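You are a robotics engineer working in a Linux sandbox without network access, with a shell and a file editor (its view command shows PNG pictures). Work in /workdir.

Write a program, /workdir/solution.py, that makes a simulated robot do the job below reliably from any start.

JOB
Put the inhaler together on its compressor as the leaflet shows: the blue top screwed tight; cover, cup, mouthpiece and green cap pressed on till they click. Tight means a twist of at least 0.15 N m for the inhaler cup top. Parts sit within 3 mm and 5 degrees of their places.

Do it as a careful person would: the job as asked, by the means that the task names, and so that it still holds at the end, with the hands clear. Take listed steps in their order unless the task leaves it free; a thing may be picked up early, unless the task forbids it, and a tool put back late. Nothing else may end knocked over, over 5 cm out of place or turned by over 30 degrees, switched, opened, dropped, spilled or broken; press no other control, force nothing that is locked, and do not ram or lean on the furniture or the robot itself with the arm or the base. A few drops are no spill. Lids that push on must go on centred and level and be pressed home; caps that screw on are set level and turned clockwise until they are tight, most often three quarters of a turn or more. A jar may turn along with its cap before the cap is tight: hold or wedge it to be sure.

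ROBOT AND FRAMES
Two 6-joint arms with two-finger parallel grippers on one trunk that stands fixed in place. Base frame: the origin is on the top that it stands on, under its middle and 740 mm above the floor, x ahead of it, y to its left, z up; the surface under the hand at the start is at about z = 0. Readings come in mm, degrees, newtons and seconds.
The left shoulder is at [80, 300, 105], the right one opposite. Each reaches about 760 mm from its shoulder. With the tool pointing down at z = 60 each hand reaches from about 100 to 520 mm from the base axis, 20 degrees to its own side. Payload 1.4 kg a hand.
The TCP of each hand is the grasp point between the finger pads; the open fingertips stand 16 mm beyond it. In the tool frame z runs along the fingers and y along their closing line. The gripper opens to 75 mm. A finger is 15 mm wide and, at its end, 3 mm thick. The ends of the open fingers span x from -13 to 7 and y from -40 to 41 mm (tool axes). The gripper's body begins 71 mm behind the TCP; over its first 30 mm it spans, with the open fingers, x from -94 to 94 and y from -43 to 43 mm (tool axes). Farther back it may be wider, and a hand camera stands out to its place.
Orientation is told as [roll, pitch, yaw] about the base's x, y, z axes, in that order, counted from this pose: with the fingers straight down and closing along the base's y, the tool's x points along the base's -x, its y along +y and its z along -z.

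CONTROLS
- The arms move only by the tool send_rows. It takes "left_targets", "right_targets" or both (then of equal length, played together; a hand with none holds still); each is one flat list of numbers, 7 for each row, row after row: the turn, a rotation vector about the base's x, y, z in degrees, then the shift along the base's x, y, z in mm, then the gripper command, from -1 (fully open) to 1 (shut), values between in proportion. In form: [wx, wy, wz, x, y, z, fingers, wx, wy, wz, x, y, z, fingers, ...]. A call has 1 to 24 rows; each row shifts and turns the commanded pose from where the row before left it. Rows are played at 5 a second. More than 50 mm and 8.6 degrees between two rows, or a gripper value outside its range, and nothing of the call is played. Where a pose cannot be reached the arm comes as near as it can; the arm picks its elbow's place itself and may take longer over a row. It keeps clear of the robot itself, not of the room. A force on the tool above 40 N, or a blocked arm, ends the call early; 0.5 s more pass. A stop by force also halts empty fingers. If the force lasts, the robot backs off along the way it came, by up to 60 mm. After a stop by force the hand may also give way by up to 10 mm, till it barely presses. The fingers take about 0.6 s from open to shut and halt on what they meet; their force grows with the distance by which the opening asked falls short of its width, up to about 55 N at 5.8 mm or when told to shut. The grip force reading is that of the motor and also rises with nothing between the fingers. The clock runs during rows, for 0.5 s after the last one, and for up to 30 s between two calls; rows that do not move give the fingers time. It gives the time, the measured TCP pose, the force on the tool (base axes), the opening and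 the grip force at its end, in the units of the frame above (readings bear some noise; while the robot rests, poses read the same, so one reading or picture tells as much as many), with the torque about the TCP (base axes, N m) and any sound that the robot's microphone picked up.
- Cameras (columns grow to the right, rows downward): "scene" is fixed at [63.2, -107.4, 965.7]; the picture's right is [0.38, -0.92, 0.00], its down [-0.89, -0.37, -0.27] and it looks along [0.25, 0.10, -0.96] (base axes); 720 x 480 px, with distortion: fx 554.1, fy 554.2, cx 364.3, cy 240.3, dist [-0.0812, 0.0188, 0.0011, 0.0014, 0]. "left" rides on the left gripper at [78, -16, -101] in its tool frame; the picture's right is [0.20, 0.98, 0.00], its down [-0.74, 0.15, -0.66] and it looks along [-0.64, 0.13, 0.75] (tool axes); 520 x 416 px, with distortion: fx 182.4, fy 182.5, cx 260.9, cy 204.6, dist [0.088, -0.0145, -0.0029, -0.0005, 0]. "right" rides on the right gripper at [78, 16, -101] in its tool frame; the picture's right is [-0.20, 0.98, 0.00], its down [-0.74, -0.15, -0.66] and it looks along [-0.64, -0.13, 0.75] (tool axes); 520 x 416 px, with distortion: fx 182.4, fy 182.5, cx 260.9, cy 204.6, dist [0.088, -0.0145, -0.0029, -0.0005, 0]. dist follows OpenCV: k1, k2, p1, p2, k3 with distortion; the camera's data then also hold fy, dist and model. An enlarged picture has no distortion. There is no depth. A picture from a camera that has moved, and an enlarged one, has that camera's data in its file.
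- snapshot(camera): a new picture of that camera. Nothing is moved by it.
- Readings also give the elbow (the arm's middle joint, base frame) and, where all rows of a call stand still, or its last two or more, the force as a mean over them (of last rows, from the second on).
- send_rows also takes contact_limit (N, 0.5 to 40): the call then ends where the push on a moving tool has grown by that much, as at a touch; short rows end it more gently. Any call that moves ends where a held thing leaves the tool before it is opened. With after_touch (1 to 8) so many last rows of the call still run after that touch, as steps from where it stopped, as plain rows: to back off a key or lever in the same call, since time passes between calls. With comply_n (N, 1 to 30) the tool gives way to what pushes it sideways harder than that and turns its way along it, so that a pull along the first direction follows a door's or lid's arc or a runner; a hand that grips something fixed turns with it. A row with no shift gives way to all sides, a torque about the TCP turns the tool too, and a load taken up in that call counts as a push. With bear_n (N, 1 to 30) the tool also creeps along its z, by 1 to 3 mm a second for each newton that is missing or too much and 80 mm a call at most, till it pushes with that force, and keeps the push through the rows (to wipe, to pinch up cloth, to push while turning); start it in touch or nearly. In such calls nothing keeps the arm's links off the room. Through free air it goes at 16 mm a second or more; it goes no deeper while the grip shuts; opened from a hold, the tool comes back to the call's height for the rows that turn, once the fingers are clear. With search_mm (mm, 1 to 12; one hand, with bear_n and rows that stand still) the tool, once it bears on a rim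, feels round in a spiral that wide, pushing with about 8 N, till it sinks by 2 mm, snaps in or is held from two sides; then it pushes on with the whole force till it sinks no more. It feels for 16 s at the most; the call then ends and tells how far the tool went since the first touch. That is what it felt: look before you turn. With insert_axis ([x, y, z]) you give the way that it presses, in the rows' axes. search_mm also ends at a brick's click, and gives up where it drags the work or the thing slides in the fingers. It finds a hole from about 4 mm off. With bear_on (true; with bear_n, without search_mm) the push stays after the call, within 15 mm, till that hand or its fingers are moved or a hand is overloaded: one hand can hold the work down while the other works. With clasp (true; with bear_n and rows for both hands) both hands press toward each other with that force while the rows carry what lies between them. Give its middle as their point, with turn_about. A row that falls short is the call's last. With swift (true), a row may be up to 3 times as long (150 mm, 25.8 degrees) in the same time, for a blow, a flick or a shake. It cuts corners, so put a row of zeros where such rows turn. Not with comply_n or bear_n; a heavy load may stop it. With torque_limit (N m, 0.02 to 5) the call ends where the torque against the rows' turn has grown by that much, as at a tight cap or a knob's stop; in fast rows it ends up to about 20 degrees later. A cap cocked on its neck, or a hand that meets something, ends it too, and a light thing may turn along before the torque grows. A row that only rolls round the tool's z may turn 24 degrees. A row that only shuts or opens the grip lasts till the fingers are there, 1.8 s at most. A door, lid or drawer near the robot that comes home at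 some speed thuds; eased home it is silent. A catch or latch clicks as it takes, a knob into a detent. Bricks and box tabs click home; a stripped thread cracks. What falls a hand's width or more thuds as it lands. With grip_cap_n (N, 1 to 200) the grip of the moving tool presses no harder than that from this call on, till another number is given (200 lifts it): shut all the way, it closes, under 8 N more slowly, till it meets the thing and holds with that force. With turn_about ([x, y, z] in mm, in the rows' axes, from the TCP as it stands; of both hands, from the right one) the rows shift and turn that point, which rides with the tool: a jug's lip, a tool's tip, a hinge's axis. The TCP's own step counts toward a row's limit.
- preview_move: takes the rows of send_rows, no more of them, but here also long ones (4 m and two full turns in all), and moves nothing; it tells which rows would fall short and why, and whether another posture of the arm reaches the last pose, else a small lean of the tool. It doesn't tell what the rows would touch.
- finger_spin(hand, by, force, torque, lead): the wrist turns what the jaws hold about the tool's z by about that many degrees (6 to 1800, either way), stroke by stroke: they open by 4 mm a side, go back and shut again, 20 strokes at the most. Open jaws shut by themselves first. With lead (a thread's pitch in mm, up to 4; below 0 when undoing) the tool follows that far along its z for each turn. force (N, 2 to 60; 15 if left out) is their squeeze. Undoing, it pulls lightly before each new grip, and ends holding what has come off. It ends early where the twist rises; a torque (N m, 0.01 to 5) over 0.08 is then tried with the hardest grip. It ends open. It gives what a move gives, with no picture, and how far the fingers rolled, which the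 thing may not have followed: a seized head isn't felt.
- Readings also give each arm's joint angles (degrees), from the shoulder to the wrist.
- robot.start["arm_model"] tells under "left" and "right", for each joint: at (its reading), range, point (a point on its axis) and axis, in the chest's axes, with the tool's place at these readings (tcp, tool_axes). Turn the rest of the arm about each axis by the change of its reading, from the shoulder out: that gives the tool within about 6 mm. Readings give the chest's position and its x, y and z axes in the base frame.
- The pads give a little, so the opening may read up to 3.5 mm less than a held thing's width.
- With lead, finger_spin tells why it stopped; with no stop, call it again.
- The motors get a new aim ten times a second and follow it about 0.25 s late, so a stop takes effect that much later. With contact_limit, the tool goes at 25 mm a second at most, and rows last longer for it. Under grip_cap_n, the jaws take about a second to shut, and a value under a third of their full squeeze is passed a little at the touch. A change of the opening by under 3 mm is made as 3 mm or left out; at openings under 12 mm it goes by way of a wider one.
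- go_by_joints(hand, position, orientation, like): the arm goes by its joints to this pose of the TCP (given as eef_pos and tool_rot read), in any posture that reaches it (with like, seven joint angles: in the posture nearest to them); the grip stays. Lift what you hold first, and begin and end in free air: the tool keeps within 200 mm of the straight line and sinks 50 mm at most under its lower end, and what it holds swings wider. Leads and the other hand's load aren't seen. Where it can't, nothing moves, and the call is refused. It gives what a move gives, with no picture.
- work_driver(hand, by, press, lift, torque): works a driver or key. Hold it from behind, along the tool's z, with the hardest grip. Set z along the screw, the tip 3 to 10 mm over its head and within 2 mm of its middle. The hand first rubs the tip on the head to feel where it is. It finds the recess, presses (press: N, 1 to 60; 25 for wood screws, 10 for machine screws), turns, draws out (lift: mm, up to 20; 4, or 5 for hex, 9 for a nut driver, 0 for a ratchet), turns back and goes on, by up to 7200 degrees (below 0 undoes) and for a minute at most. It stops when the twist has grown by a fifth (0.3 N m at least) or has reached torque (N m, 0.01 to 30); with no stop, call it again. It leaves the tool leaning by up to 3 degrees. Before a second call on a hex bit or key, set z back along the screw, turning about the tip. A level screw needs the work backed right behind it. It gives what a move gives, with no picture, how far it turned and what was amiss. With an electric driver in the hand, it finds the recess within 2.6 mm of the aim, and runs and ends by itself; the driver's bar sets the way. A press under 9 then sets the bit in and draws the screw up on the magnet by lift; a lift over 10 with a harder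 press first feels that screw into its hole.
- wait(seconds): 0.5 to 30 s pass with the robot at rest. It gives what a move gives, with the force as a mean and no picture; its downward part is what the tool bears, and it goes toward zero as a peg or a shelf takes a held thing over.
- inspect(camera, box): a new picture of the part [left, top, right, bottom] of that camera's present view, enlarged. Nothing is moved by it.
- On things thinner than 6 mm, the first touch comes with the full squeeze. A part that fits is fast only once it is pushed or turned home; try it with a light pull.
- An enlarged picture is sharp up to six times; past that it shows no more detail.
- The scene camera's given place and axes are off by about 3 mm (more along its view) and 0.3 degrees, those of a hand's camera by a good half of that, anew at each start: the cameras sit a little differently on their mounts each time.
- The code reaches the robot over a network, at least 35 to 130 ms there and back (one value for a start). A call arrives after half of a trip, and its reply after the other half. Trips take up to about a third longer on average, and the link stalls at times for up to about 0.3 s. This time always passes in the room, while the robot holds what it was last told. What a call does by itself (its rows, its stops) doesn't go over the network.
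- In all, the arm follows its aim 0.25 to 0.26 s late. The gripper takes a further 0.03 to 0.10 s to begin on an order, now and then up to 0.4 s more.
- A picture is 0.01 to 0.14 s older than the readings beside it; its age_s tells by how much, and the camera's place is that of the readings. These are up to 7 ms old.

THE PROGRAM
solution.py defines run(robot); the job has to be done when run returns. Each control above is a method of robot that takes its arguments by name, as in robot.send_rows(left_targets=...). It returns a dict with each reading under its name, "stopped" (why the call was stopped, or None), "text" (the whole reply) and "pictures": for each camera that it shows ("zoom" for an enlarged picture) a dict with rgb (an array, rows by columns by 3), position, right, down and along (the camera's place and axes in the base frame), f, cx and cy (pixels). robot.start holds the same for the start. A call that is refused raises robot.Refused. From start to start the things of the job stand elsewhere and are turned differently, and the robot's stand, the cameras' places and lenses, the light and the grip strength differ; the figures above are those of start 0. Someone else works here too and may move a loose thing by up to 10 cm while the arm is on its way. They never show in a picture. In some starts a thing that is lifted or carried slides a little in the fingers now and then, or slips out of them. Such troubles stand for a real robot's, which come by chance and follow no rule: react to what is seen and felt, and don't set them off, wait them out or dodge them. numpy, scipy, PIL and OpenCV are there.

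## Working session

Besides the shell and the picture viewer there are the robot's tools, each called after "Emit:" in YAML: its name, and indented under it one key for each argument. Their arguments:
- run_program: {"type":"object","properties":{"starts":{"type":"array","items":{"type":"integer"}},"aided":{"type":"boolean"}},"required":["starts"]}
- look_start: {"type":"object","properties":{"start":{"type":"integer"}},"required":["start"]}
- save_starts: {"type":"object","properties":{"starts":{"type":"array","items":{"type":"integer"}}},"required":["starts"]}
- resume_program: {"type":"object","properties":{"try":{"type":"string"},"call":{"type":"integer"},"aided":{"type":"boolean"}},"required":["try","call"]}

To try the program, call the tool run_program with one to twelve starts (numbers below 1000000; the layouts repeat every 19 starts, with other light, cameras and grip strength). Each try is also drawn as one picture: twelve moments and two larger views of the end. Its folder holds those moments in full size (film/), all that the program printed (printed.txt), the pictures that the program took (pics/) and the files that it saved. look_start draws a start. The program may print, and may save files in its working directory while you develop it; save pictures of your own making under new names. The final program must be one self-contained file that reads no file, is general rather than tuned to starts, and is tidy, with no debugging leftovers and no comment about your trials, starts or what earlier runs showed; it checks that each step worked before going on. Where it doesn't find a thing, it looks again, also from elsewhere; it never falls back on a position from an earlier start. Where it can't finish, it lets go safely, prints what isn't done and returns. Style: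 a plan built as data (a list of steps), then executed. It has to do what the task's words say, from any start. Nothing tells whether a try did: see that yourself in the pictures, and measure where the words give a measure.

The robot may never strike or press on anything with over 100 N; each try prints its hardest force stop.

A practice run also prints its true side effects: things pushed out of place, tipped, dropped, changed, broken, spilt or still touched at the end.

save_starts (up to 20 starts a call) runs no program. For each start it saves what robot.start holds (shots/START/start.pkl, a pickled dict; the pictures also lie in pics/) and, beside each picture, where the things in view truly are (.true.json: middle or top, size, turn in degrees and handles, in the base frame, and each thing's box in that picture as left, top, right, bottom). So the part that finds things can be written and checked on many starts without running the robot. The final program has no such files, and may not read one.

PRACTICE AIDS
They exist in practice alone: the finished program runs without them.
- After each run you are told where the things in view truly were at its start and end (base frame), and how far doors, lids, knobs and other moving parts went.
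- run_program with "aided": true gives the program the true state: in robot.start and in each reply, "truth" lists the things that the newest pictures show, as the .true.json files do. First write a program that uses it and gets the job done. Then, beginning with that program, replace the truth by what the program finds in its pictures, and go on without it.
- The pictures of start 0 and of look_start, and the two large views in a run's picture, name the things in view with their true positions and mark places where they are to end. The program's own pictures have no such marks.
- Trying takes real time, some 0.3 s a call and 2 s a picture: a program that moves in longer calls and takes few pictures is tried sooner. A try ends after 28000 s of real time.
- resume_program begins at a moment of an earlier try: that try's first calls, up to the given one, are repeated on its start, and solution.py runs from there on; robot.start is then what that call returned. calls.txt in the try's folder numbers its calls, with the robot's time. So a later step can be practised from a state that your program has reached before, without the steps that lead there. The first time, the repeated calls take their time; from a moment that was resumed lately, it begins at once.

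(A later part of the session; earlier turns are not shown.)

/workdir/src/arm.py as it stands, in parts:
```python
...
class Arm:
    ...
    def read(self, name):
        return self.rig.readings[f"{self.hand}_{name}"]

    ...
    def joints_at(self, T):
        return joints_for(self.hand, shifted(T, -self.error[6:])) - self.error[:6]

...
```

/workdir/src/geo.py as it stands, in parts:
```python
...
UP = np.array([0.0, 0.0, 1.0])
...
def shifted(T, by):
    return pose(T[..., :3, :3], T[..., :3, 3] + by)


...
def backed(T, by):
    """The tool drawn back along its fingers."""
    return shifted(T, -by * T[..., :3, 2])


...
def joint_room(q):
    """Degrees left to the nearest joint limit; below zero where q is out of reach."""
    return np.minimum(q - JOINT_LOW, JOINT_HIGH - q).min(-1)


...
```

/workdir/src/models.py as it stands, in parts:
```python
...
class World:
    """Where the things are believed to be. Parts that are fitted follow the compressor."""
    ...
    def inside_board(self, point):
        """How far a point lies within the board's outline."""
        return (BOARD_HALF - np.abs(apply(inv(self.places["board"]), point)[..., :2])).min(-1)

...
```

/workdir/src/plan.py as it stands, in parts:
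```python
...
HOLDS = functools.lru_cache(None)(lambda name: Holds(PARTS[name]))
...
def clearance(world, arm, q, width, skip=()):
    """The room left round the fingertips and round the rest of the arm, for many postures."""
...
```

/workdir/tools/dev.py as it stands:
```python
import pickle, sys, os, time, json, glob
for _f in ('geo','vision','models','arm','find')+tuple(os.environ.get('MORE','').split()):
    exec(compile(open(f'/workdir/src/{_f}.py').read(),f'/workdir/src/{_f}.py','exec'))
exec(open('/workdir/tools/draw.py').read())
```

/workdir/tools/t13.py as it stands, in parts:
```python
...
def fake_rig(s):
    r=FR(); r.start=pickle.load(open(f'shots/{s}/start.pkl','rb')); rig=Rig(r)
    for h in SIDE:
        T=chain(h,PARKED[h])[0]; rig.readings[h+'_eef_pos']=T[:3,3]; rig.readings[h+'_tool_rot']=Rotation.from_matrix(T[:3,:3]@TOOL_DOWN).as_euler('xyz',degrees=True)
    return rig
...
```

```bash
cd /workdir && cat > tools/t16.py <<'E'
__name__='x'
exec(open('tools/t13.py').read())
s=7;n='filter'
W=World(); W.places.update(pickle.load(open(f'worlds/{s}.pkl','rb'))); rig=fake_rig(s); P=W.places[n]; print(P[:3].round(1), W.places['cover'][:3,3], W.inside_board(P[:3,3]))
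H=HOLDS(n); T=(P@H.tools); w=np.broadcast_to(H.widths[:,None],T.shape[:2]); ok=(T[...,2,2]<0)&(abs(T[...,2,1])<.45)&np.isfinite(H.costs); T=T[ok]; w=w[ok]
for a in rig.arms.values():
    q=a.joints_at(T); sp=np.min([joint_room(q),joint_room(a.joints_at(backed(T,42)))+2,joint_room(a.joints_at(shifted(T,UP*25)))+2],0); k=sp>0
    tips,rest=clearance(W,a,q[k],w[k]+14,(n,)); o=np.argsort(-np.minimum(np.minimum(tips+3,rest-2),sp[k]))[:5]
    for i in o: print(a.hand,q[k][i].round(),w[k][i],f'{sp[k][i]:.1f} {tips[i]:.1f} {rest[i]:.1f}',T[k][i][:3,2])
E
python tools/t16.py
```

```text
[[  0.    0.    1.  114.6]
 [ -0.    1.   -0.  236.9]
 [ -1.   -0.    0.    9.1]] [153.25 169.59   6.14] -38.40160122412311
left [ 19.   7. 136.  66.  82.  14.] 18.6 14.1 0.8 4.4 [-0.5   0.02 -0.87]
left [ 37.  -7. 141.  63.  97.  36.] 18.6 16.6 -0.8 8.0 [-0.16  0.26 -0.95]
left [ 37.  -7. 141.  63.  97.  37.] 18.6 16.5 -0.8 8.3 [-0.16  0.26 -0.95]
left [ 37.  -8. 141.  63.  97.  37.] 18.6 16.4 -0.8 8.6 [-0.16  0.26 -0.95]
left [ 38.  -8. 141.  63.  96.  37.] 18.6 16.3 -0.8 8.7 [-0.16  0.26 -0.95]
right [73. 58. 47. 63. 77. 76.] 18.6 17.2 -0.8 8.0 [-0.16  0.26 -0.95]
right [73. 58. 47. 63. 77. 76.] 18.6 17.6 -0.8 8.3 [-0.16  0.26 -0.95]
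right [73. 57. 47. 63. 77. 76.] 18.6 18.0 -0.8 8.6 [-0.16  0.26 -0.95]
right [74. 57. 48. 63. 77. 77.] 18.6 18.4 -0.8 8.7 [-0.16  0.26 -0.95]
right [74. 57. 48. 63. 77. 77.] 18.6 18.8 -0.8 8.1 [-0.16  0.26 -0.95]
```

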